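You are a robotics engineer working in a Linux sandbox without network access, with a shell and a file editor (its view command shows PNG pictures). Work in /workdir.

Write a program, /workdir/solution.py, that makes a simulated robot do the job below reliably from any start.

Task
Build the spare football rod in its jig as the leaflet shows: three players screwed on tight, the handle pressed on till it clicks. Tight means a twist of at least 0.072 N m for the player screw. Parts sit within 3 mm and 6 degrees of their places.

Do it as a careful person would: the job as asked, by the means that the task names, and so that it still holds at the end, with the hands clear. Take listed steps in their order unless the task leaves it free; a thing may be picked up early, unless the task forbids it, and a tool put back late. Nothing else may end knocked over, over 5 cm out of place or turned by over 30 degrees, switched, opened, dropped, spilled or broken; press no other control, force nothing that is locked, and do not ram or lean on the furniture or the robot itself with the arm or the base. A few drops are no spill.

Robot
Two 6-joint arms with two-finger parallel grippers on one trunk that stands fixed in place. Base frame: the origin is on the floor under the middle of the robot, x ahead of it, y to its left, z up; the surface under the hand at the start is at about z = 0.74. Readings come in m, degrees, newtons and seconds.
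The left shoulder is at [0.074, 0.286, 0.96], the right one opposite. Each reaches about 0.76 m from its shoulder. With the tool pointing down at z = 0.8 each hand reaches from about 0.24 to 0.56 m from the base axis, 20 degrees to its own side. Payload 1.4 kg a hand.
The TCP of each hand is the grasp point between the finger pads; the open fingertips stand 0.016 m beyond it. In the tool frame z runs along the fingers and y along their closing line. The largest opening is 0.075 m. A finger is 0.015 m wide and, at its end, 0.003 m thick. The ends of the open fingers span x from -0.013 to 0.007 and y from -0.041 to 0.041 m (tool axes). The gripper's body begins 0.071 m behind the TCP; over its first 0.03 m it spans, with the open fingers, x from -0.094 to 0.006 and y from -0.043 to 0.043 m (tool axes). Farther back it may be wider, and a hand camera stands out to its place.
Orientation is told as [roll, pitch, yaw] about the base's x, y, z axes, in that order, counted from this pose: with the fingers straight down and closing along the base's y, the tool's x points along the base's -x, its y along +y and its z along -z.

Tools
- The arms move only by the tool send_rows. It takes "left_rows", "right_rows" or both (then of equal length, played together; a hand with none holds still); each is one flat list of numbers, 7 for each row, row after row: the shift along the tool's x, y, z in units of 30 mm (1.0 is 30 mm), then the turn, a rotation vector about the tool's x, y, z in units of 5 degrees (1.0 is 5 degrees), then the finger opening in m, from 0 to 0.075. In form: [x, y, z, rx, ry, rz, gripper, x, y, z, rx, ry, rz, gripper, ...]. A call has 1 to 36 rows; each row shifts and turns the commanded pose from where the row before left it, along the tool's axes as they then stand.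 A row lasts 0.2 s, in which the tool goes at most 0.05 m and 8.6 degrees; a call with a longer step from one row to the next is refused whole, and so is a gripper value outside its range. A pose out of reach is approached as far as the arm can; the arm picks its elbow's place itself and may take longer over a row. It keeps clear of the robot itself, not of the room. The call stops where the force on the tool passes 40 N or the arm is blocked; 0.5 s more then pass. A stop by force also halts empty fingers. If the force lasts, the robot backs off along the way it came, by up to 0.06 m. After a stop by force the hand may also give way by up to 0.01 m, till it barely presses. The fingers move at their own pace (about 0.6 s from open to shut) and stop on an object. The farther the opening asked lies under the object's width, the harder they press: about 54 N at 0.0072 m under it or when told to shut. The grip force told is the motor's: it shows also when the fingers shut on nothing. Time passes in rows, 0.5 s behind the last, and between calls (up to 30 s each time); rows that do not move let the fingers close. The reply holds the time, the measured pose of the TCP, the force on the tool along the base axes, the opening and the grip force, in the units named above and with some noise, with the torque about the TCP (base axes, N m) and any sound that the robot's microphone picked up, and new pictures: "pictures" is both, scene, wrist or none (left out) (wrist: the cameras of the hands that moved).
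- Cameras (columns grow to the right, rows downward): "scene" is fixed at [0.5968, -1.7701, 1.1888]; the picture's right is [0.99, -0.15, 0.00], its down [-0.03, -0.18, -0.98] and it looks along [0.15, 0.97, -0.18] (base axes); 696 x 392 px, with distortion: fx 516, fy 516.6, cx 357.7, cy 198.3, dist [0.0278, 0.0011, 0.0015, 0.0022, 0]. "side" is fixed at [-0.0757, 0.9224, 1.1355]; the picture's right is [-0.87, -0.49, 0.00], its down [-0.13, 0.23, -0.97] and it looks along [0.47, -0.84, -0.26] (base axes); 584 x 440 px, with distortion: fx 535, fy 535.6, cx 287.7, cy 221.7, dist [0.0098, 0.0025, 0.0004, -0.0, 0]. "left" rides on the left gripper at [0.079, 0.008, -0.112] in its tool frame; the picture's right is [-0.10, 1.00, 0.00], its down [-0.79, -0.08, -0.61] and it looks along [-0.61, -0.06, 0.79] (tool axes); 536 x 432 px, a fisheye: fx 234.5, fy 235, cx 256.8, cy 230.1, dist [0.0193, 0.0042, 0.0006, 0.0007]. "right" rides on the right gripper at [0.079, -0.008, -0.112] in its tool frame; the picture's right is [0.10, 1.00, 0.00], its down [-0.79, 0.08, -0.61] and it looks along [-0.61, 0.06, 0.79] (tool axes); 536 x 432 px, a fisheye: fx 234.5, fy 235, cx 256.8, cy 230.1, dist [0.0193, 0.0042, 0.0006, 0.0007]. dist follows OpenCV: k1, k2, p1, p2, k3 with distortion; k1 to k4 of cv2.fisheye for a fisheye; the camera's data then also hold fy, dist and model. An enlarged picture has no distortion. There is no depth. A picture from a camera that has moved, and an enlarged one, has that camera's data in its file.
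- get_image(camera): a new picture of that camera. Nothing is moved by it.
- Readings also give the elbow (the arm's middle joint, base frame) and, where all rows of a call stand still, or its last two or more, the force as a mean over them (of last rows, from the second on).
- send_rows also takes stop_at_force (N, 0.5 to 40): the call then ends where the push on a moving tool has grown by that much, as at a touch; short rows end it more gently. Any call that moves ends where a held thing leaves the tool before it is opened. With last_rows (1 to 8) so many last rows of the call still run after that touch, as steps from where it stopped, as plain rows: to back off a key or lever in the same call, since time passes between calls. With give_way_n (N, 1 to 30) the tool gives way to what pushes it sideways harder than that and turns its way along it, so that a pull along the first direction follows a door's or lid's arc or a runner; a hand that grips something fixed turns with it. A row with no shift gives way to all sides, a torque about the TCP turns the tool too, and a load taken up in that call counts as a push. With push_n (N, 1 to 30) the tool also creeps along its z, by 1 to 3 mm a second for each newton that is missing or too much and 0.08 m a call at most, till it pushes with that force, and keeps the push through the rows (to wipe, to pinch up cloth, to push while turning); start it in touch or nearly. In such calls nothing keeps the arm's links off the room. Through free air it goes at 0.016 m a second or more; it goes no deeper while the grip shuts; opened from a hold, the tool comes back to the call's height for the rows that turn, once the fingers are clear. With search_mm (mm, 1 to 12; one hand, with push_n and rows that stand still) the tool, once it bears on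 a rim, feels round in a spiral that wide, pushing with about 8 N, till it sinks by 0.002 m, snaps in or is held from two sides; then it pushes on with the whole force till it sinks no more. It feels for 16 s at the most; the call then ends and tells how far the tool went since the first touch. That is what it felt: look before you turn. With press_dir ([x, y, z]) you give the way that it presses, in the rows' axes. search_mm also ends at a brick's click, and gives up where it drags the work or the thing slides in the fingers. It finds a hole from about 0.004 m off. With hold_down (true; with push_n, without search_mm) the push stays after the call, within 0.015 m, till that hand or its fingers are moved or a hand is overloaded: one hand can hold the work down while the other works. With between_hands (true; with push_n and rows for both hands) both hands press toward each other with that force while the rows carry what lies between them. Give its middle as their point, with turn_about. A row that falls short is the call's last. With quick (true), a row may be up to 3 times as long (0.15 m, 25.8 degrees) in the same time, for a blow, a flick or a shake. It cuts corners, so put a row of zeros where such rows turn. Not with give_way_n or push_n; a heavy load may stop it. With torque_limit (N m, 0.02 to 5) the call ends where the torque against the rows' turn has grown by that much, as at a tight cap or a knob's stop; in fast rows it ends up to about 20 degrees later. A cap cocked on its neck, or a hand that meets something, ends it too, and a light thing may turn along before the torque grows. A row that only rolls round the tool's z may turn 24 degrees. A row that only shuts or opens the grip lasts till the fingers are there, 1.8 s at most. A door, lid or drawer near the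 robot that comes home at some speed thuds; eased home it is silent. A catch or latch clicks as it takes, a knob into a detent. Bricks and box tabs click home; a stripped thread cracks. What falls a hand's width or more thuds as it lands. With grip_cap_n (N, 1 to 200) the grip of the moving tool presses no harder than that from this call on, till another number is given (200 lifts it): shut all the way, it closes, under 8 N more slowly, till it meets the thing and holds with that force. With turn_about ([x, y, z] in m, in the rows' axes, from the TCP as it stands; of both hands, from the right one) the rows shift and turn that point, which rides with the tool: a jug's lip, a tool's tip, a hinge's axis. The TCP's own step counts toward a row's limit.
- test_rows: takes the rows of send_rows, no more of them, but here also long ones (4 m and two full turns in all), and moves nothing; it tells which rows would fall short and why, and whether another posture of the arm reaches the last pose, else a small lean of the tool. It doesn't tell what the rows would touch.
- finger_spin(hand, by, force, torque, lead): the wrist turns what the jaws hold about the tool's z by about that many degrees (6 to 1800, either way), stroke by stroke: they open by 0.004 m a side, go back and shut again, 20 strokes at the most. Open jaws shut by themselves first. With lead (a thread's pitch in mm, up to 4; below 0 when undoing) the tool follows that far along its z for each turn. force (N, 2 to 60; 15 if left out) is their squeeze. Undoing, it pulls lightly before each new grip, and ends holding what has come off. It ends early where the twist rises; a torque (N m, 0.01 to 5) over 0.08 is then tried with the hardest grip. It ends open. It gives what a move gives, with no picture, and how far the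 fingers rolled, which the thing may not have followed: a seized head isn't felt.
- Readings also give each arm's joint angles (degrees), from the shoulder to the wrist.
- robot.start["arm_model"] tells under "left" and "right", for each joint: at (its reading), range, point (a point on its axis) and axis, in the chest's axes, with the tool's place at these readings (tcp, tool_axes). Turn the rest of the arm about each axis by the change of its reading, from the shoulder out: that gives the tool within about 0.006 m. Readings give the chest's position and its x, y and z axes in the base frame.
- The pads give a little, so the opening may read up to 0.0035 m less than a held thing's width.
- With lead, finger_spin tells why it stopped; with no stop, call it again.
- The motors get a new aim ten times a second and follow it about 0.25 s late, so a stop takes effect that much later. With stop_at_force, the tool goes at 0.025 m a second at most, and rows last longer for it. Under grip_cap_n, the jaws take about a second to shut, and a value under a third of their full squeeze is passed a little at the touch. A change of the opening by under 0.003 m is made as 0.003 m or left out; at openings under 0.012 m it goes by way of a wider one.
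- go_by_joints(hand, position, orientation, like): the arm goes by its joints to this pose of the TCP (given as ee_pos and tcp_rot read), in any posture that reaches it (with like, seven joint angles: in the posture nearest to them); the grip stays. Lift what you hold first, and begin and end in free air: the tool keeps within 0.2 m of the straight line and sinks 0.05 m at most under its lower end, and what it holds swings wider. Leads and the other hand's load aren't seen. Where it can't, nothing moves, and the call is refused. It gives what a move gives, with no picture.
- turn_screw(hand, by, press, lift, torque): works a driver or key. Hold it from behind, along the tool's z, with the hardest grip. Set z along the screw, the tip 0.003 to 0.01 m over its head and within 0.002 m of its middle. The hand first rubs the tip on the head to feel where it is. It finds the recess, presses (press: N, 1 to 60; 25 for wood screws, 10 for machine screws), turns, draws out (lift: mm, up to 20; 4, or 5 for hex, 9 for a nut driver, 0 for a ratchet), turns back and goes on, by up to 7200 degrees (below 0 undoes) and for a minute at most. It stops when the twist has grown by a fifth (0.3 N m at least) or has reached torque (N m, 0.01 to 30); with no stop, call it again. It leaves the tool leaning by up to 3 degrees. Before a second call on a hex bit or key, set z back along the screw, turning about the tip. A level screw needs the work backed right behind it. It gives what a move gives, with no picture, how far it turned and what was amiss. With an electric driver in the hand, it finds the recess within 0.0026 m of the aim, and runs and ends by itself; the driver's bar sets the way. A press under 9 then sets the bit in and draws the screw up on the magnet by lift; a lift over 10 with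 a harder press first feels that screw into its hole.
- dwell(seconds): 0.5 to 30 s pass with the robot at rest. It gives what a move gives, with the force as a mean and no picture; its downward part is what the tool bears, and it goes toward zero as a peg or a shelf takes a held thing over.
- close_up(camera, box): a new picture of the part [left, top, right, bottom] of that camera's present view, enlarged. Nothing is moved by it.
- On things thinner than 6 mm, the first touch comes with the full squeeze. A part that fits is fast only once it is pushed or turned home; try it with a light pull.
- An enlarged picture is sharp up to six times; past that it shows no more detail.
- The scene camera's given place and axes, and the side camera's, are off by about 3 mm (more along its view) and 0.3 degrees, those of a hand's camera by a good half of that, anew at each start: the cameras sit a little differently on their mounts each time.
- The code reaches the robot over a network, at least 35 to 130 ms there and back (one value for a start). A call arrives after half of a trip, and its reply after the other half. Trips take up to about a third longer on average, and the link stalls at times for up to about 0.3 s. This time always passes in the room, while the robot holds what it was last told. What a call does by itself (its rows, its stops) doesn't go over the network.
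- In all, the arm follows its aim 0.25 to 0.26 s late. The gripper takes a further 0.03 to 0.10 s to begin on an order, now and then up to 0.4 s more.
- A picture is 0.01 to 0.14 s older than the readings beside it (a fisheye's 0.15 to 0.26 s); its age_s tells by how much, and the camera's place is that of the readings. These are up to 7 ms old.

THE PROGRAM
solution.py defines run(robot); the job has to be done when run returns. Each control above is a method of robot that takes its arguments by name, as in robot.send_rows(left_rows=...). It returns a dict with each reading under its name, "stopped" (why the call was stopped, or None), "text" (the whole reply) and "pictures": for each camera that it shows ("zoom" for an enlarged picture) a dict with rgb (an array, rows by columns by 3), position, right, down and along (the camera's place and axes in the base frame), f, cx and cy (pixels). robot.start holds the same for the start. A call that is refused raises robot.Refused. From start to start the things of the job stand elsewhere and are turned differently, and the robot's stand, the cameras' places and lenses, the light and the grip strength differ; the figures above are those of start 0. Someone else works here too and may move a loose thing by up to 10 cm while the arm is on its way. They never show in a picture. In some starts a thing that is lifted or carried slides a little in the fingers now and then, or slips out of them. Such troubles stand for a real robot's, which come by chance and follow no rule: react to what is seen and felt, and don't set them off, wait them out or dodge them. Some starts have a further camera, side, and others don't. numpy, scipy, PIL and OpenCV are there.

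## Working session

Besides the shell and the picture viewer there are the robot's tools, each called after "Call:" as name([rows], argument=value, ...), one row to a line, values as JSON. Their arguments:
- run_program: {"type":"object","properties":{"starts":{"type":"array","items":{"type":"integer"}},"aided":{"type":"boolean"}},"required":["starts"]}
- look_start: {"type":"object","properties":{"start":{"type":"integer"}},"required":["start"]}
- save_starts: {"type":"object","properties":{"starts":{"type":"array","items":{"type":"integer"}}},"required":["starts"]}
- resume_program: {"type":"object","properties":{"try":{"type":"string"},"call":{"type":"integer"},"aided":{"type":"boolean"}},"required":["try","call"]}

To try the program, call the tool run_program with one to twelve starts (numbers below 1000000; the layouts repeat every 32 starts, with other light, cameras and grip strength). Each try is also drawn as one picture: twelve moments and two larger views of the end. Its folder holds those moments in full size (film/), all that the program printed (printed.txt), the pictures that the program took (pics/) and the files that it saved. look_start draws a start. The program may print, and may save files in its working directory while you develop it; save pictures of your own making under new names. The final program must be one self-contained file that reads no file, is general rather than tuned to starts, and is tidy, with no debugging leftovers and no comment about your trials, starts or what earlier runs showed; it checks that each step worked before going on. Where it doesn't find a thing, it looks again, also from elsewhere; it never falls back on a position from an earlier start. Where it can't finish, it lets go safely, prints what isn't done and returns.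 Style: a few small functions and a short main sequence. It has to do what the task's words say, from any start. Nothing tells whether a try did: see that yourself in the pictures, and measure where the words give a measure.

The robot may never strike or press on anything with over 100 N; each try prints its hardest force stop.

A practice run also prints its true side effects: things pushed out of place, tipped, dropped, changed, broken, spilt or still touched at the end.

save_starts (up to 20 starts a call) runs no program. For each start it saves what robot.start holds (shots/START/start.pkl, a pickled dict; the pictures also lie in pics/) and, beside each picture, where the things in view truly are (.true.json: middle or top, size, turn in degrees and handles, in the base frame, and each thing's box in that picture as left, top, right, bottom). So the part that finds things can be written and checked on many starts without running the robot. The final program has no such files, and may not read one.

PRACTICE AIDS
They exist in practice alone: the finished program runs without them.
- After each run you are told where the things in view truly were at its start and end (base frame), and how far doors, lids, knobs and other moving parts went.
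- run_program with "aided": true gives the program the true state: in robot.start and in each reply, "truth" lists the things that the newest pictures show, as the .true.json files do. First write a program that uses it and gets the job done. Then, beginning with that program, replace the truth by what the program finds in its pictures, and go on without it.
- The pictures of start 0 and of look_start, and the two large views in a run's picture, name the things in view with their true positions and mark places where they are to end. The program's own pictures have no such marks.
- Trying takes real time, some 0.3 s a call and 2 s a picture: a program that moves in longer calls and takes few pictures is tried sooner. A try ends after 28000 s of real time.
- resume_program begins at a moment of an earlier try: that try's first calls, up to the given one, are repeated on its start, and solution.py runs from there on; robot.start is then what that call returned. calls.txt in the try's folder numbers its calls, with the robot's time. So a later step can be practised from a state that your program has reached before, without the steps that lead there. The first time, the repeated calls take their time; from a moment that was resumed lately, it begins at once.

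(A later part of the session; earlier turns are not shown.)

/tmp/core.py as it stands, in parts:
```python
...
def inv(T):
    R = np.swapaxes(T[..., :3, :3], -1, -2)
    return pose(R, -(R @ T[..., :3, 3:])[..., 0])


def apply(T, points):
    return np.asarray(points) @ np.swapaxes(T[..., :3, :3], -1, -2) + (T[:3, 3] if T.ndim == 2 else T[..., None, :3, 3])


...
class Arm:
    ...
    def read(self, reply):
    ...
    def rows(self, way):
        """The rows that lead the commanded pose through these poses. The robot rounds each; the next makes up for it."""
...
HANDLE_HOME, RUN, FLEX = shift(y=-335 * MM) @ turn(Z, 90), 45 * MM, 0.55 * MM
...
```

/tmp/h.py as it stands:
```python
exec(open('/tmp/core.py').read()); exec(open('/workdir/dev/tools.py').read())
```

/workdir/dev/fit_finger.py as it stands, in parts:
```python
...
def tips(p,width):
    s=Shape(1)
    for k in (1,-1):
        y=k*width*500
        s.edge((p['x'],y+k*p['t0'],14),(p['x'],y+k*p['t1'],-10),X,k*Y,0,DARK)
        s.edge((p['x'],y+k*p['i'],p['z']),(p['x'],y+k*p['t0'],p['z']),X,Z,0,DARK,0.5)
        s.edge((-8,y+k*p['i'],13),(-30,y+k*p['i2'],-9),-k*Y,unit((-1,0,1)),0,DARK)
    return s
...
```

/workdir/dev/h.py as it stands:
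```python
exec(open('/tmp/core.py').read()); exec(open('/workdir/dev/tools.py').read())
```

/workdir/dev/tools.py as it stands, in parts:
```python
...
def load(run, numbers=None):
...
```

Call:
run_program(starts=[0,1,2,3,4,10], aided=true)

```text
start 0: the program ran to its end; ended at 1258 s after 803 calls; force stops 0; side effects: none; picture: runs/032_start0/film.png
truly, at the start (base frame, m): drilled steel rod middle [0.651, 0.099, 0.762], turned 90.0 degrees; player back half middle [0.334, 0.304, 0.749], turned -5.0 degrees; player front half middle [0.36, -0.09, 0.747], turned -23.0 degrees; player back half middle [0.346, 0.144, 0.749], turned 101.0 degrees; player front half middle [0.631, -0.278, 0.747], turned 2.0 degrees; player back half middle [0.348, 0.067, 0.749], turned -78.0 degrees; player front half middle [0.373, -0.443, 0.747], turned 83.0 degrees; player screw middle [0.344, -0.223, 0.743], turned -136.0 degrees; player screw middle [0.288, -0.232, 0.743], turned -94.0 degrees; player screw middle [0.339, -0.278, 0.743], turned 148.0 degrees; rod handle middle [0.548, -0.288, 0.756], turned -107.0 degrees; screw block middle [0.435, -0.29, 0.75], turned -90.0 degrees; electric cross screwdriver middle [0.55, -0.441, 0.899], turned 0.0 degrees; electric cross screwdriver shaft middle [0.55, -0.44, 0.795], turned to -0.0 degrees (shut 0.0, open 360.0); tool block middle [0.55, -0.44, 0.775], turned 0.0 degrees
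truly, at the end (base frame, m): drilled steel rod middle [0.495, 0.01, 0.784], turned 4.0 degrees; player back half middle [0.475, 0.23, 0.779], turned -90.0 degrees; player front half middle [0.476, 0.231, 0.791], turned -89.0 degrees; player back half middle [0.475, 0.04, 0.779], turned -90.0 degrees; player front half middle [0.475, 0.04, 0.791], turned -90.0 degrees; player back half middle [0.475, -0.15, 0.779], turned -90.0 degrees; player front half middle [0.475, -0.138, 0.791], turned -91.0 degrees; player screw middle [0.495, 0.23, 0.791], turned 142.0 degrees; player screw middle [0.378, -0.222, 0.743], turned 12.0 degrees; player screw middle [0.525, 0.259, 0.773], turned -92.0 degrees; rod handle middle [0.548, -0.288, 0.756], turned -107.0 degrees; electric cross screwdriver middle [0.55, -0.441, 0.899], turned 0.0 degrees; cross screwdriver middle [0.481, 0.425, 0.755], turned 21.0 degrees; way bar (green end pushed in: it drives in; red: o middle [0.55, -0.446, 0.848], slid to 0.005 (shut -0.005, open 0.005); screw block middle [0.435, -0.29, 0.75], turned -90.0 degrees; electric cross screwdriver shaft middle [0.55, -0.44, 0.795], turned to -0.0 degrees (shut 0.0, open 360.0)
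truly, parts that move: electric cross screwdriver shaft turns from 0 (shut) to 360 (open) degrees: -0 at the start, -0 to -0 on the way, -0 at the end; way bar (green end pushed in: it drives in; red: o slides from -5 (shut) to 5 (open) mm: 5 at the start, 5 to 5 on the way, 5 at the end
setting the left screw: no screw stands in the hole
setting the right screw: the player is not in its nest
setting the right screw: the player is not in its nest
setting the right screw: the player is not in its nest
setting the right screw: the player is not in its nest
setting the right screw: the player is not in its nest
setting the right screw: the player is not in its nest
Not done: setting the right screw, setting the middle screw, tightening the left screw, tightening the right screw, tightening the middle screw, the handle.

start 1: the program ran to its end; ended at 1163 s after 696 calls; force stops 0; side effects: none; picture: runs/032_start1/film.png
truly, at the start (base frame, m): drilled steel rod middle [0.632, 0.296, 0.762], turned 95.0 degrees; player back half middle [0.354, 0.423, 0.749], turned 157.0 degrees; player front half middle [0.304, -0.02, 0.747], turned 162.0 degrees; player back half middle [0.333, 0.276, 0.749], turned -153.0 degrees; player front half middle [0.382, -0.03, 0.747], turned 179.0 degrees; player back half middle [0.355, 0.115, 0.749], turned -135.0 degrees; player front half middle [0.355, -0.252, 0.747], turned -176.0 degrees; player screw middle [0.316, -0.123, 0.743], turned -150.0 degrees; rod handle middle [0.528, -0.181, 0.756], turned -71.0 degrees; screw block middle [0.435, -0.14, 0.75], turned -90.0 degrees; electric cross screwdriver middle [0.55, -0.291, 0.899], turned 0.0 degrees; way bar (green end pushed in: it drives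 in; red: o middle [0.55, -0.296, 0.848], slid to 0.005 (shut -0.005, open 0.005); electric cross screwdriver shaft middle [0.55, -0.29, 0.795], turned to -0.0 degrees (shut 0.0, open 360.0); rod rest middle [0.632, 0.296, 0.751], turned -85.0 degrees; tool block middle [0.55, -0.29, 0.775], turned 0.0 degrees
truly, at the end (base frame, m): drilled steel rod middle [0.632, 0.296, 0.762], turned 95.0 degrees; player back half middle [0.475, 0.0, 0.779], turned -90.0 degrees; player front half middle [0.304, -0.02, 0.747], turned 162.0 degrees; player back half middle [0.333, 0.276, 0.749], turned -153.0 degrees; player front half middle [0.382, -0.03, 0.747], turned 179.0 degrees; player back half middle [0.471, 0.38, 0.781], turned -90.0 degrees; player front half middle [0.355, -0.252, 0.747], turned -176.0 degrees; player screw middle [0.599, -0.102, 0.743], turned 177.0 degrees; player screw middle [0.316, -0.123, 0.743], turned -150.0 degrees; rod handle middle [0.528, -0.181, 0.756], turned -71.0 degrees; cross screwdriver middle [0.48, 0.545, 0.755], turned 0.0 degrees; electric cross screwdriver middle [0.55, -0.291, 0.899], turned 0.0 degrees; way bar (green end pushed in: it drives in; red: o middle [0.55, -0.296, 0.848], slid to 0.005 (shut -0.005, open 0.005); electric cross screwdriver shaft middle [0.55, -0.29, 0.795], turned to -0.0 degrees (shut 0.0, open 360.0)
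truly, parts that move: way bar (green end pushed in: it drives in; red: o slides from -5 (shut) to 5 (open) mm: 5 at the start, 5 to 5 on the way, 5 at the end; electric cross screwdriver shaft turns from 0 (shut) to 360 (open) degrees: -0 at the start, -0 to -0 on the way, -0 at the end
the right back half: it did not go in
the middle back half: the part was not found
the middle back half: the part was not found
the middle back half: the part was not found
the middle back half: the part was not found
the middle back half: the part was not found
the middle back half: the part was not found
Not done: the middle back half, making way for the rod, the rod, the left front half, the right front half, the middle front half, setting the left screw, setting the right screw, setting the middle screw, tightening the left screw, tightening the right screw, tightening the middle screw, the handle.

start 2: the program ran to its end; ended at 3043 s after 1816 calls; force stops 0; side effects: none; picture: runs/032_start2/film.png
truly, at the start (base frame, m): drilled steel rod middle [0.645, 0.197, 0.762], turned 89.0 degrees; player back half middle [0.329, 0.484, 0.749], turned -15.0 degrees; player front half middle [0.354, 0.066, 0.747], turned -66.0 degrees; player back half middle [0.358, 0.339, 0.749], turned 19.0 degrees; player front half middle [0.346, -0.051, 0.747], turned -73.0 degrees; player back half middle [0.343, 0.183, 0.749], turned 135.0 degrees; player front half middle [0.386, -0.362, 0.747], turned 80.0 degrees; player screw middle [0.346, -0.162, 0.743], turned -88.0 degrees; player screw middle [0.453, -0.29, 0.743], turned 148.0 degrees; rod handle middle [0.516, -0.16, 0.756], turned -110.0 degrees; electric cross screwdriver middle [0.55, -0.341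, 0.899], turned 0.0 degrees; way bar (green end pushed in: it drives in; red: o middle [0.55, -0.345, 0.848], slid to 0.005 (shut -0.005, open 0.005); electric cross screwdriver shaft middle [0.55, -0.34, 0.795], turned to -0.0 degrees (shut 0.0, open 360.0); screw block middle [0.435, -0.19, 0.75], turned -90.0 degrees; tool block middle [0.55, -0.34, 0.775], turned 0.0 degrees
truly, at the end (base frame, m): drilled steel rod middle [0.494, 0.111, 0.784], turned 55.0 degrees; player back half middle [0.475, -0.05, 0.779], turned -90.0 degrees; player front half middle [0.474, 0.33, 0.791], turned -90.0 degrees; player back half middle [0.475, 0.33, 0.779], turned -90.0 degrees; player front half middle [0.475, -0.05, 0.791], turned -90.0 degrees; player back half middle [0.475, 0.14, 0.779], turned -90.0 degrees; player front half middle [0.475, 0.14, 0.791], turned -90.0 degrees; player screw middle [0.495, 0.33, 0.786], turned -12.0 degrees; player screw middle [0.495, 0.14, 0.786], turned -82.0 degrees; rod handle middle [0.494, -0.194, 0.784], turned 179.0 degrees; cross screwdriver middle [0.483, 0.518, 0.755], turned -11.0 degrees; electric cross screwdriver middle [0.55, -0.341, 0.899], turned 0.0 degrees; way bar (green end pushed in: it drives in; red: o middle [0.55, -0.345, 0.848], slid to 0.005 (shut -0.005, open 0.005); electric cross screwdriver shaft middle [0.55, -0.34, 0.795], turned to -0.0 degrees (shut 0.0, open 360.0); tool block middle [0.55, -0.34, 0.775], turned 0.0 degrees; screw block middle [0.435, -0.19, 0.75], turned -90.0 degrees
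truly, parts that move: way bar (green end pushed in: it drives in; red: o slides from -5 (shut) to 5 (open) mm: 5 at the start, 5 to 5 on the way, 5 at the end; electric cross screwdriver shaft turns from 0 (shut) to 360 (open) degrees: -0 at the start, -0 to -0 on the way, -0 at the end
the right back half: it did not go in
the right back half: it did not go in
the right back half: it did not go in
the middle back half: it did not go in
the middle back half: it did not go in
the middle back half: it did not go in
the middle back half: it did not go in
the middle back half: it did not go in
tightening the left screw: no screw stands in the hole
tightening the right screw: no screw stands in the hole
tightening the right screw: no screw stands in the hole
tightening the right screw: no screw stands in the hole
The rod is built.

start 3: the program ran to its end; ended at 1741 s after 1222 calls; force stops 0; side effects: none; picture: runs/032_start3/film.png
truly, at the start (base frame, m): drilled steel rod middle [0.58, 0.068, 0.762], turned 92.0 degrees; player back half middle [0.253, 0.509, 0.749], turned -171.0 degrees; player front half middle [0.298, -0.001, 0.747], turned 83.0 degrees; player back half middle [0.292, 0.311, 0.749], turned -18.0 degrees; player front half middle [0.293, -0.204, 0.747], turned 65.0 degrees; player back half middle [0.332, 0.117, 0.749], turned -177.0 degrees; player front half middle [0.355, -0.404, 0.747], turned -106.0 degrees; player screw middle [0.285, -0.12, 0.743], turned 143.0 degrees; player screw middle [0.257, -0.32, 0.743], turned 117.0 degrees; player screw middle [0.337, -0.304, 0.743], turned 166.0 degrees; rod handle middle [0.516, -0.234, 0.756], turned -95.0 degrees; screw block middle [0.385, -0.24,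 0.75], turned -90.0 degrees; electric cross screwdriver middle [0.5, -0.391, 0.899], turned 0.0 degrees; way bar (green end pushed in: it drives in; red: o middle [0.5, -0.396, 0.848], slid to 0.005 (shut -0.005, open 0.005); electric cross screwdriver shaft middle [0.5, -0.39, 0.795], turned to -0.0 degrees (shut 0.0, open 360.0); tool block middle [0.5, -0.39, 0.775], turned 0.0 degrees
truly, at the end (base frame, m): drilled steel rod middle [0.445, 0.06, 0.784], turned 177.0 degrees; player back half middle [0.425, 0.09, 0.779], turned -90.0 degrees; player front half middle [0.426, 0.281, 0.791], turned -90.0 degrees; player back half middle [0.425, 0.28, 0.779], turned -90.0 degrees; player front half middle [0.426, 0.09, 0.791], turned -90.0 degrees; player back half middle [0.425, -0.1, 0.779], turned -90.0 degrees; player front half middle [0.425, -0.102, 0.791], turned -91.0 degrees; player screw middle [0.331, -0.175, 0.743], turned -145.0 degrees; player screw middle [0.257, -0.318, 0.743], turned 106.0 degrees; player screw middle [0.445, 0.28, 0.791], turned -121.0 degrees; rod handle middle [0.516, -0.234, 0.756], turned -95.0 degrees; cross screwdriver middle [0.408, 0.484, 0.755], turned -17.0 degrees; electric cross screwdriver middle [0.501, -0.392, 0.899], turned 0.0 degrees; way bar (green end pushed in: it drives in; red: o middle [0.501, -0.396, 0.848], slid to 0.005 (shut -0.005, open 0.005); electric cross screwdriver shaft middle [0.5, -0.39, 0.795], turned to -0.0 degrees (shut 0.0, open 360.0); screw block middle [0.388, -0.253, 0.75], turned -89.0 degrees
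truly, parts that move: way bar (green end pushed in: it drives in; red: o slides from -5 (shut) to 5 (open) mm: 5 at the start, 5 to 5 on the way, 5 at the end; electric cross screwdriver shaft turns from 0 (shut) to 360 (open) degrees: -0 at the start, -0 to -0 on the way, -0 at the end
the right back half: it does not lie in its nest
the right back half: it did not go in
the middle back half: it did not go in
the middle back half: it did not go in
the right front half: it is not where it was
the right front half: it does not lie in its nest
setting the right screw: the fingers did not shut on it
setting the right screw: the fingers did not shut on it
setting the right screw: it did not go in
setting the right screw: it did not go in
setting the right screw: it did not go in
setting the right screw: it did not go in
Not done: setting the right screw, setting the middle screw, tightening the left screw, tightening the right screw, tightening the middle screw, the handle.

start 4: the program ran to its end; ended at 600 s after 388 calls; force stops 0; side effects: none; picture: runs/032_start4/film.png
truly, at the start (base frame, m): drilled steel rod middle [0.649, 0.127, 0.762], turned 89.0 degrees; player back half middle [0.333, 0.453, 0.749], turned 18.0 degrees; player front half middle [0.361, 0.015, 0.747], turned -109.0 degrees; player back half middle [0.313, 0.296, 0.749], turned 20.0 degrees; player front half middle [0.331, -0.149, 0.747], turned -177.0 degrees; player back half middle [0.349, 0.136, 0.749], turned -110.0 degrees; player front half middle [0.428, -0.367, 0.747], turned -142.0 degrees; player screw middle [0.54, -0.326, 0.743], turned 71.0 degrees; rod handle middle [0.554, -0.236, 0.756], turned -64.0 degrees; screw block middle [0.435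, -0.24, 0.75], turned -90.0 degrees; cross screwdriver middle [0.505, 0.474, 0.755], turned -11.0 degrees; electric cross screwdriver middle [0.55, -0.391, 0.899], turned 0.0 degrees; way bar (green end pushed in: it drives in; red: o middle [0.55, -0.395, 0.848], slid to 0.005 (shut -0.005, open 0.005); electric cross screwdriver shaft middle [0.55, -0.39, 0.795], turned to -0.0 degrees (shut 0.0, open 360.0); tool block middle [0.55, -0.39, 0.775], turned 0.0 degrees
truly, at the end (base frame, m): drilled steel rod middle [0.495, 0.06, 0.784], turned 4.0 degrees; player back half middle [0.475, -0.099, 0.779], turned -90.0 degrees; player front half middle [0.474, 0.281, 0.791], turned -90.0 degrees; player back half middle [0.475, 0.09, 0.779], turned -90.0 degrees; player front half middle [0.475, -0.1, 0.791], turned -90.0 degrees; player back half middle [0.474, 0.281, 0.779], turned -90.0 degrees; player front half middle [0.475, 0.091, 0.791], turned -90.0 degrees; player screw middle [0.626, -0.251, 0.743], turned -7.0 degrees; player screw middle [0.579, -0.079, 0.743], turned 26.0 degrees; player screw middle [0.54, -0.326, 0.743], turned 71.0 degrees; rod handle middle [0.552, -0.231, 0.756], turned 60.0 degrees; screw block middle [0.435, -0.24, 0.75], turned -90.0 degrees; rod rest middle [0.649, 0.127, 0.751], turned -91.0 degrees; spare rod leaflet middle [0.808, 0.049, 0.873], turned -95.0 degrees; tool block middle [0.55, -0.39, 0.775], turned 0.0 degrees; electric cross screwdriver shaft middle [0.55, -0.39, 0.795], turned to -0.0 degrees (shut 0.0, open 360.0)
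truly, parts that move: way bar (green end pushed in: it drives in; red: o slides from -5 (shut) to 5 (open) mm: 5 at the start, 5 to 5 on the way, 5 at the end; electric cross screwdriver shaft turns from 0 (shut) to 360 (open) degrees: -0 at the start, -0 to -0 on the way, -0 at the end
the middle front half: it is not where it was
setting the left screw: the arm cannot go that way
setting the left screw: the arm cannot go that way
setting the left screw: the arm cannot go that way
setting the left screw: the arm cannot go that way
setting the left screw: the arm cannot go that way
setting the left screw: the arm cannot go that way
taking the hands clear: the arm cannot go that way
taking the hands clear: the arm cannot go that way
taking the hands clear: the arm cannot go that way
taking the hands clear: the arm cannot go that way
taking the hands clear: the arm cannot go that way
taking the hands clear: the arm cannot go that way
Not done: setting the left screw, setting the right screw, setting the middle screw, tightening the left screw, tightening the right screw, tightening the middle screw, the handle.

start 10: the program ran to its end; ended at 1062 s after 736 calls; force stops 0; side effects: none; picture: runs/032_start10/film.png
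truly, at the start (base frame, m): drilled steel rod middle [0.674, 0.071, 0.762], turned 91.0 degrees; player back half middle [0.467, 0.413, 0.749], turned -75.0 degrees; player front half middle [0.383, -0.037, 0.747], turned -143.0 degrees; player back half middle [0.417, 0.281, 0.749], turned 17.0 degrees; player front half middle [0.405, -0.215, 0.747], turned -6.0 degrees; player back half middle [0.406, 0.089, 0.749], turned -151.0 degrees; player front half middle [0.468, -0.379, 0.747], turned 116.0 degrees; player screw middle [0.617, -0.13, 0.743], turned -178.0 degrees; player screw middle [0.488, -0.316, 0.743], turned -121.0 degrees; player screw middle [0.35, -0.177, 0.743], turned 140.0 degrees; rod handle middle [0.601, -0.274, 0.756], turned -93.0 degrees; screw block middle [0.485, -0.24, 0.75], turned -90.0 degrees; electric cross screwdriver middle [0.6, -0.391, 0.899], turned 0.0 degrees; way bar (green end pushed in: it drives in; red: o middle [0.6, -0.396, 0.848], slid to 0.005 (shut -0.005, open 0.005); electric cross screwdriver shaft middle [0.6, -0.39, 0.795], turned to -0.0 degrees (shut 0.0, open 360.0); tool block middle [0.6, -0.39, 0.775], turned 0.0 degrees
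truly, at the end (base frame, m): drilled steel rod middle [0.545, 0.06, 0.784], turned 16.0 degrees; player back half middle [0.525, 0.09, 0.779], turned -90.0 degrees; player front half middle [0.525, 0.281, 0.791], turned -90.0 degrees; player back half middle [0.525, 0.28, 0.779], turned -90.0 degrees; player front half middle [0.526, -0.102, 0.791], turned -91.0 degrees; player back half middle [0.525, -0.1, 0.779], turned -90.0 degrees; player front half middle [0.522, 0.106, 0.796], turned -69.0 degrees; player screw middle [0.545, -0.106, 0.806], turned -57.0 degrees; player screw middle [0.488, -0.316, 0.743], turned -121.0 degrees; player screw middle [0.545, 0.28, 0.791], turned 124.0 degrees; rod handle middle [0.601, -0.274, 0.756], turned -93.0 degrees; electric cross screwdriver middle [0.6, -0.391, 0.899], turned 0.0 degrees; way bar (green end pushed in: it drives in; red: o middle [0.6, -0.396, 0.848], slid to 0.005 (shut -0.005, open 0.005); screw block middle [0.485, -0.24, 0.75], turned -90.0 degrees
truly, parts that move: way bar (green end pushed in: it drives in; red: o slides from -5 (shut) to 5 (open) mm: 5 at the start, 5 to 5 on the way, 5 at the end; electric cross screwdriver shaft turns from 0 (shut) to 360 (open) degrees: -0 at the start, -0 to -0 on the way, -0 at the end
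setting the right screw: it is not where it was
setting the right screw: it is not where it was
setting the right screw: it did not go in
setting the right screw: it did not go in
setting the right screw: no screw stands in the hole
setting the right screw: no grip was found for it
Not done: setting the right screw, setting the middle screw, tightening the left screw, tightening the right screw, tightening the middle screw, the handle.
```

```bash
cd /workdir; cat > n.sh <<'EOF'
#!/bin/bash
# n.sh RUN FROM TO [grep -v pattern]: notes between two call numbers
awk -v a=$2 -v b=$3 '{n=substr($1,2)+0; if(n>=a && n<=b) print}' /workdir/runs/$1/notes.txt | grep -v "${4:-fix jig}" | cut -c1-${W:-140}
EOF
chmod +x n.sh; for s in 1 2 3; do echo "== $s"; grep "seen\|END\|TROUBLE\|STEP [2-9]" runs/032_start$s/notes.txt | awk '/STEP 5/{exit}1' | cut -c1-75 | head -44; done
```

```text
== 1
[93] STEP 2 the left back half clock 147.2 164.5
[161] seen 0 [-2.2  2.4  7.7  1.  -0.3  0.3] astray 5.7
[163] seen 1 [-0.3 -0.1  3.1 -0.5  0.3 -0.5] astray 2.2
[166] seen 2 [ 3.1 -0.4  3.4  0.1 -1.9  0. ] astray 4.8
[169] seen 3 [-0.3  0.2  2.8 -0.3  0.4 -0.2] astray 2.0
[172] seen 4 [ 0.4  0.1  2.4 -0.2 -0.3 -0.1] astray 2.2
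[175] seen 5 [ 2.8 -0.4  3.7 -0.2 -1.5  0.2] astray 4.9
[178] seen 6 [-0.4  0.5  3.1 -0.2  0.7 -0.2] astray 2.1
[181] seen 7 [-0.1 -0.   3.3 -0.4 -0.5 -0. ] astray 2.6
[184] seen 8 [-0.3 -0.   3.3 -0.4 -0.2  0.1] astray 2.4
[187] seen 9 [ 3.3  0.1  3.6  0.2 -2.1  0.3] astray 5.2
[190] seen 10 [-1.7  0.1  2.5  0.1  1.   0.1] astray 1.5
[194] END [-2.3 -0.1  0.1  0.4  3.  -0. ] astray 2.1
[194] STEP 3 the right back half clock 313.3 212.7
[286] seen 0 [-0.3  1.3 11.3  0.   0.4 -0.1] astray 8.8
[288] seen 1 [-1.2  3.7  6.5 -0.1  0.7 -0.3] astray 5.9
[291] seen 2 [ 3.2 -0.6  4.5  0.4 -1.4  0.1] astray 5.8
[294] seen 3 [ 1.8 -2.2  4.7  0.1 -0.5 -0. ] astray 5.3
[297] seen 4 [ 0.5 -0.2  1.6  0.5 -0.4  0. ] astray 1.8
[300] seen 5 [-2.1  0.5  0.2  0.4  2.8 -0.1] astray 1.8
[303] seen 6 [ 0.  -3.4  4.2 -0.3 -0.5 -0.5] astray 5.1
[306] seen 7 [ 3.   0.3  4.1 -0.  -0.7  0.1] astray 5.2
[309] seen 8 [ 1.4  1.5  4.3 -0.4 -0.1  0. ] astray 4.6
[312] seen 9 [ 0.9 -0.3  2.4 -0.9 -0.1  0.2] astray 2.7
[315] seen 10 [ 1.   0.2  2.1 -0.9  0.1  0.2] astray 2.5
[318] seen 11 [-0.4  0.   3.2 -0.1  0.3 -0.2] astray 2.4
[321] seen 12 [ 0.5 -0.4  2.4 -0.4 -0.2 -0.1] astray 2.4
[324] seen 13 [-0.6  0.   1.5 -0.3  1.8 -0.1] astray 1.8
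[327] seen 14 [-5.  -0.4  2.7  0.6  0.9 -0.4] astray 3.0
[330] seen 15 [ 5.1 -1.4  4.4 -0.6 -1.   0. ] astray 6.9
[330] TROUBLE the right back half it did not go in
[403] seen 0 [ 0.1  1.8  9.4  0.4 -0.1  0.1] astray 7.8
[405] seen 1 [ 0.6 -0.   0.1  0.  -0.3  0. ] astray 0.5
[409] END [-0.5  0.3  0.3  0.2  0.4  0.1] astray 0.4
[409] STEP 4 the middle back half clock 640.1 556.8
[455] TROUBLE the middle back half the part was not found
[502] TROUBLE the middle back half the part was not found
[551] TROUBLE the middle back half the part was not found
[598] TROUBLE the middle back half the part was not found
[645] TROUBLE the middle back half the part was not found
[692] TROUBLE the middle back half the part was not found
== 2
[89] STEP 2 the left back half clock 147.7 161.5
[112] seen 0 [-1.9 -0.6  9.5  0.7  0.4 -0.2] astray 6.1
[114] seen 1 [0.3 0.3 0.7 0.  0.7 0.1] astray 0.9
[118] END [ 1.   0.2 -1.1  0.5 -0.5  0.3] astray 0.9
[118] STEP 3 the right back half clock 205.7 171.3
[138] seen 0 [-0.1  1.1 10.6  1.2 -1.  -0.3] astray 9.6
[140] seen 1 [ 0.7 -0.4  2.3  0.1 -0.3 -0.2] astray 2.5
[143] seen 2 [ 0.8  0.4  2.2 -0.1 -0.2  0.3] astray 2.5
[146] seen 3 [ 0.6 -0.   2.1 -0.2 -0.   0.2] astray 2.2
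[149] seen 4 [0.3 0.5 1.9 0.  0.2 0.1] astray 1.8
[152] seen 5 [ 0.7 -0.1  2.1 -0.2 -0.3  0.3] astray 2.3
[155] seen 6 [ 0.2  0.2  1.9 -0.2 -0.2  0. ] astray 1.8
[158] seen 7 [ 1.1 -0.7  3.7 -0.3 -0.2 -0. ] astray 3.9
[161] seen 8 [ 0.5 -0.4  2.  -0.1 -0.1  0.1] astray 2.0
[164] seen 9 [-1.6  0.2  0.7 -0.2  3.1 -0.2] astray 2.1
[167] seen 10 [-4.5 -0.4  3.8  0.5  0.6 -0.4] astray 2.3
[170] seen 11 [ 1.7 -1.6  4.7 -0.4  0.2  0.1] astray 5.3
[173] seen 12 [ 1.   0.3  2.7 -0.1  0.1  0.2] astray 2.9
[176] seen 13 [-1.2  2.2  4.9  0.4  0.1 -0. ] astray 4.6
[179] seen 14 [ 0.7 -0.2  3.  -0.3 -0.3 -0.2] astray 3.1
[182] seen 15 [ 1.  -0.5  2.9 -0.1 -0.3 -0. ] astray 3.2
[182] TROUBLE the right back half it did not go in
[215] seen 0 [-1.   0.9  9.8  0.8 -0.5 -0.1] astray 8.4
[217] seen 1 [ 1.3 -0.4  4.4 -0.1 -0.1 -0.2] astray 4.5
[220] seen 2 [ 1.8 -0.3  4.9 -0.2 -0.3 -0.1] astray 5.2
[223] seen 3 [-1.   0.7  5.1  0.1  0.4  0.1] astray 4.0
[226] seen 4 [-1.2  1.1  5.7  0.2  0.3 -0.1] astray 4.6
[229] seen 5 [ 2.8 -0.5  4.9 -0.5 -0.5 -0.2] astray 5.8
[232] seen 6 [ 1.4 -0.6  4.7 -0.6 -0.1  0. ] astray 5.0
[235] seen 7 [ 0.1  1.   4.6 -0.  -0.2  0.1] astray 4.2
[238] seen 8 [ 1.3 -1.2  4.5 -0.7 -0.3 -0. ] astray 4.9
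[241] seen 9 [-1.6  0.5  3.5 -0.3  0.9 -0.1] astray 2.3
[244] seen 10 [-1.3  0.4  4.1 -0.5  0.7 -0.2] astray 3.0
[247] seen 11 [-1.7  0.1  5.9 -0.4  0.5 -0. ] astray 4.4
[250] seen 12 [ 2.4  0.4  5.  -0.4 -0.4 -0. ] astray 5.6
[253] seen 13 [-1.  -1.1  5.3 -0.3  0.2  0.2] astray 4.4
[256] seen 14 [-1.1  0.5  5.8 -0.   0.1  0. ] astray 4.6
[259] seen 15 [ 2.5 -0.2  5.  -0.5 -0.3 -0.1] astray 5.7
[259] TROUBLE the right back half it did not go in
[292] seen 0 [-2.   1.1  7.9  1.  -0.1 -0.1] astray 6.4
[295] seen 1 [ 0.9 -0.1  2.6 -0.   0.  -0.2] astray 2.8
[298] seen 2 [ 1.1  0.4  3.7  0.1 -0.  -0.1] astray 3.8
[301] seen 3 [ 0.9  0.   2.7 -0.2  0.   0.1] astray 2.8
[304] seen 4 [ 1.1 -0.2  2.8 -0.4  0.1  0.1] astray 3.1
== 3
[92] STEP 2 the left back half clock 156.5 169.3
[113] seen 0 [ 1.3  0.1  9.3  0.  -0.1 -0.1] astray 7.7
[115] seen 1 [ 0.3 -0.4  1.4  0.2 -0.5 -0.1] astray 1.5
[119] END [ 1.   0.1 -1.3  0.4 -0.3  0.2] astray 0.8
[119] STEP 3 the right back half clock 211.3 177.4
[171] seen 0 [-0.5 -2.4  9.  -0.8 -0.1 -0.2] astray 7.2
[173] seen 1 [ 1.1  2.   4.4  0.9  0.2 -0.1] astray 4.7
[176] seen 2 [-0.7  1.9  5.6  1.   0.4 -0. ] astray 4.5
[179] seen 3 [-1.8 -1.8  6.  -0.1  0.6 -0.3] astray 4.1
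[182] seen 4 [ 4.1  2.   5.1  1.  -0.1  0.1] astray 7.0
[185] seen 5 [0.4 0.3 2.3 1.3 0.1 0.1] astray 2.2
[188] seen 6 [1.6 3.7 4.6 0.5 0.3 0.1] astray 5.9
[191] seen 7 [-1.6  0.2  1.9 -0.3  1.9  0. ] astray 1.6
[195] END [-2.9 -0.1  0.6  0.2  3.2  0.1] astray 2.3
[195] TROUBLE the right back half it does not lie in its nest
[215] seen 0 [-2.5  1.6 11.2 -0.3  0.8  0. ] astray 7.2
[217] seen 1 [ 2.4  0.7  4.2  0.1 -1.   0.2] astray 4.9
[220] seen 2 [ 1.2 -0.4  3.6 -0.2 -0.8 -0.4] astray 3.6
[223] seen 3 [ 0.9 -0.4  1.9 -0.1 -0.6 -0.3] astray 2.1
[226] seen 4 [ 0.  -2.3  4.3 -0.2  0.   0. ] astray 4.1
[229] seen 5 [ 2.1  1.8  4.5  1.  -0.1 -0.1] astray 5.2
[232] seen 6 [ 0.5 -0.5  1.8  0.6 -0.1 -0.1] astray 1.9
[235] seen 7 [-1.6 -0.6  3.9  0.8  0.4  0. ] astray 2.3
[238] seen 8 [ 0.9 -0.   1.6  1.  -0.1  0. ] astray 2.0
[241] seen 9 [0.5 0.1 1.9 0.9 0.2 0.1] astray 1.9
[244] seen 10 [0.5 0.1 2.1 0.9 0.2 0.1] astray 2.0
[247] seen 11 [0.1 0.2 2.3 1.1 0.2 0.1] astray 2.0
[250] seen 12 [-0.2 -0.8  3.4  1.3  0.5 -0.1] astray 2.7
[253] seen 13 [ 0.5  0.5  2.1  0.1 -0.8  0.5] astray 2.1
[256] seen 14 [-3.3 -0.7  3.7 -0.4  0.1  0.1] astray 2.6
[259] seen 15 [ 0.7  0.2  1.9 -0.  -0.5  0.2] astray 1.9
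[259] TROUBLE the right back half it did not go in
[287] seen 0 [-2.3  0.1  9.5 -0.1  0.2  0.3] astray 6.4
[289] seen 1 [ 2.1  2.3  4.8 -0.4  0.1 -0.4] astray 5.6
[292] seen 2 [ 2.6  0.5  4.6  0.7 -0.6  0.1] astray 5.4
[295] seen 3 [ 0.3 -0.2 -0.2  0.1 -0.  -0.1] astray 0.3
[299] END [ 0.5 -0.  -0.6  0.1 -0.4 -0.2] astray 0.5
[299] STEP 4 the middle back half clock 278.1 438.6
[349] seen 0 [ 2.9  3.   8.   0.2 -0.6  0.3] astray 8.5
[351] seen 1 [ 0.7 -0.9  2.1  0.4 -0.2 -0.3] astray 2.4
[354] seen 2 [ 0.4  0.   2.1  0.4 -0.7 -0.1] astray 2.1
[357] seen 3 [ 0.7 -0.7  2.2  0.6 -0.4 -0.1] astray 2.4
[360] seen 4 [ 0.3 -0.3  2.1  0.7 -0.9  0.1] astray 2.0
[363] seen 5 [-0.7 -0.2  3.3  0.6 -0.1 -0.1] astray 2.3
```

```bash
cd /workdir; cat > /tmp/t2.py <<'EOF'
exec(open('/workdir/dev/h.py').read())
for run in sys.argv[1:]:
    L=pickle.load(open(f'/workdir/runs/{run}/log.pkl','rb')); rows=[]; last=-9
    def flush():
        if len(rows)>1:
            a=np.array([r[0] for r in rows]); print(run, rows[0][1], rows[0][2], 'tips in half: x %.1f  lowest z %.1f (sd %.1f)'%(a[:,0].mean(),a[:,1].mean(),a[:,1].std()), 'tilt %.0f'%rows[0][3],'z:', a[1:9,2].round(1))
        rows.clear()
    for k,r in enumerate(L):
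        it=[i for i in r['items'] if i[0]=='refine' and i[1] in('back','front') and i[5]>.5]
        if it and r['width']<.032 and r['width']>.025:
            T=it[0][4]; h=inv(T)@r['tool']; tips=apply(h,[(.006,0,.016),(-.006,0,.016)])*1000
            rows.append(((tips[:,0].mean(),tips[:,2].min(),T[2,3]*1000),r['n'],it[0][1]+' '+r['hand'],np.degrees(np.arcsin(h[0,2]))))
        else: flush()
EOF
python3 /tmp/t2.py 032_start1 032_start2 032_start3 032_start4
```

```text
032_start1 159 back left tips in half: x -18.3  lowest z -10.1 (sd 1.0) tilt 5 z: [7.5 2.6 3.  2.9 2.4 3.5 3.  3.1]
032_start1 284 back left tips in half: x -17.3  lowest z -10.1 (sd 0.4) tilt 10 z: [11.3  5.3  5.   5.1  1.9  0.2  4.4  3.8]
032_start1 401 back left tips in half: x -18.8  lowest z -9.3 (sd 0.5) tilt 9 z: [ 9.8 -0. ]
032_start2 110 back left tips in half: x -17.0  lowest z -8.7 (sd 0.4) tilt 5 z: [10.  -0.2]
032_start2 136 back left tips in half: x -16.7  lowest z -9.5 (sd 0.3) tilt 20 z: [10.9  2.1  2.1  2.1  1.8  2.1  1.8  3.6]
032_start2 213 back left tips in half: x -15.5  lowest z -12.2 (sd 0.5) tilt 19 z: [10.2  3.9  4.9  5.1  5.7  4.6  4.7  4.6]
032_start2 290 back left tips in half: x -16.7  lowest z -10.1 (sd 0.3) tilt 20 z: [8.1 2.1 3.7 2.6 2.6 4.9 3.2 2.8]
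032_start2 414 back left tips in half: x -17.1  lowest z -9.0 (sd 0.2) tilt 25 z: [9.8 0.9]
032_start2 442 back left tips in half: x -17.1  lowest z -9.9 (sd 0.4) tilt 0 z: [9.4 3.  4.2 3.8 2.4 4.6 2.7 2.6]
032_start2 515 back left tips in half: x -17.2  lowest z -11.7 (sd 0.5) tilt 0 z: [10.1  4.   4.   4.6  4.2  4.9  4.   4.3]
032_start2 594 back left tips in half: x -17.6  lowest z -11.9 (sd 0.5) tilt -0 z: [9.3 3.9 4.5 4.6 4.6 3.9 4.5 4.9]
032_start2 715 back left tips in half: x -16.8  lowest z -10.5 (sd 0.5) tilt 0 z: [9.9 3.  3.1 3.  3.  3.4 2.9 3.1]
032_start2 796 back left tips in half: x -17.4  lowest z -12.2 (sd 0.7) tilt 4 z: [9.6 2.9 3.3 3.9 5.6 3.5 4.  4.2]
032_start2 876 back left tips in half: x -18.6  lowest z -8.1 (sd 0.3) tilt 1 z: [10.1 -0.6]
032_start2 988 front left tips in half: x -17.6  lowest z 5.0 (sd 0.5) tilt 5 z: [ 8.2 -0.7]
032_start2 1018 front right tips in half: x -18.2  lowest z 5.8 (sd 0.5) tilt 5 z: [10.   2.3  1.6]
032_start2 1070 front left tips in half: x -16.3  lowest z 6.1 (sd 0.6) tilt 5 z: [11.6  0.6]
032_start3 111 back left tips in half: x -17.9  lowest z -9.0 (sd 0.3) tilt 5 z: [9.  1.1]
032_start3 169 back right tips in half: x -17.1  lowest z -10.1 (sd 0.5) tilt 5 z: [9.  4.1 5.4 5.9 4.9 2.3 4.7 1.9]
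032_start3 212 back right tips in half: x -17.1  lowest z -9.8 (sd 0.6) tilt 5 z: [11.1  3.4  3.7  2.   4.   4.3  1.8  3.9]
032_start3 284 back right tips in half: x -17.1  lowest z -8.4 (sd 0.3) tilt 10 z: [ 9.3  4.5  4.6 -0.3]
032_start3 347 back left tips in half: x -18.0  lowest z -9.3 (sd 0.4) tilt 4 z: [8.8 1.9 2.2 2.2 1.9 3.5 2.3 2. ]
032_start3 424 back left tips in half: x -18.7  lowest z -9.3 (sd 0.2) tilt 10 z: [11.4  1.5  2.3  2.1  2.2  1.9  2.5  4.1]
032_start3 505 back left tips in half: x -18.1  lowest z -8.6 (sd 0.5) tilt 5 z: [9.1 1. ]
032_start3 621 front left tips in half: x -17.1  lowest z 4.3 (sd 0.9) tilt 5 z: [10.5  3.9  0.6]
032_start3 665 front right tips in half: x -17.0  lowest z 4.1 (sd 0.7) tilt 5 z: [9.2 1.3 5.7 5.5 1.3]
032_start3 700 front right tips in half: x -17.6  lowest z 4.6 (sd 0.0) tilt 9 z: [10.  -0.7]
032_start3 754 front left tips in half: x -16.5  lowest z 4.6 (sd 0.5) tilt 5 z: [10.3  0.1]
032_start4 113 back left tips in half: x -17.3  lowest z -9.1 (sd 0.7) tilt 5 z: [10.6  4.   1. ]
032_start4 140 back left tips in half: x -18.0  lowest z -10.1 (sd 0.1) tilt 30 z: [8.9 4.2 1.7 1.9 1.4 1.4]
032_start4 178 back left tips in half: x -18.8  lowest z -7.5 (sd 0.1) tilt -0 z: [10.8 -0. ]
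032_start4 281 front left tips in half: x -18.5  lowest z 6.1 (sd 1.2) tilt 4 z: [10.6  0.3]
032_start4 310 front left tips in half: x -16.6  lowest z 5.3 (sd 0.1) tilt 35 z: [11.9 -0.2]
032_start4 353 front right tips in half: x -17.5  lowest z 4.3 (sd 0.3) tilt 35 z: [10.7  1.8  2.   1. ]
```

```bash
cd /workdir && wc src/*.py && ls && ls dev
```

```text
  154   786  5487 src/a_geometry.py
  205  1448 10769 src/b_vision.py
  162  1229  7781 src/c_shapes.py
  242  1548 12972 src/d_arm.py
  125   747  6289 src/e_bench.py
  197  1642 11920 src/f_find.py
  243  1732 12485 src/g_carry.py
  281  1823 13361 src/h_build.py
   42   185  1571 src/i_main.py
 1651 11140 82635 total
build.sh
dev
mkstate.py
mont.py
n.sh
pics
runs
shots
show.py
solution.py
src
start0
calib.py
dbg.py
e1.py
e10.py
e11.py
e12.py
e13.py
e14.py
e15.py
e16.py
e17.py
e18.py
e19.py
e2.py
e20.py
e21.py
e22.py
e3.py
e4.py
e5.py
e6.py
e7.py
e8.py
e9.py
ed.py
fit_arm.py
fit_finger.py
fit_halves.py
fit_joint.py
fit_rest.py
fit_rod.py
fit_screw.py
h.py
hooks.py
kin.py
lay10.pkl
lay11.pkl
lay3.pkl
lay5.pkl
lay7.pkl
lay9.pkl
mv.py
src_v1
state.py
t_plan.py
t_screws.py
tools.py
vis.py
```

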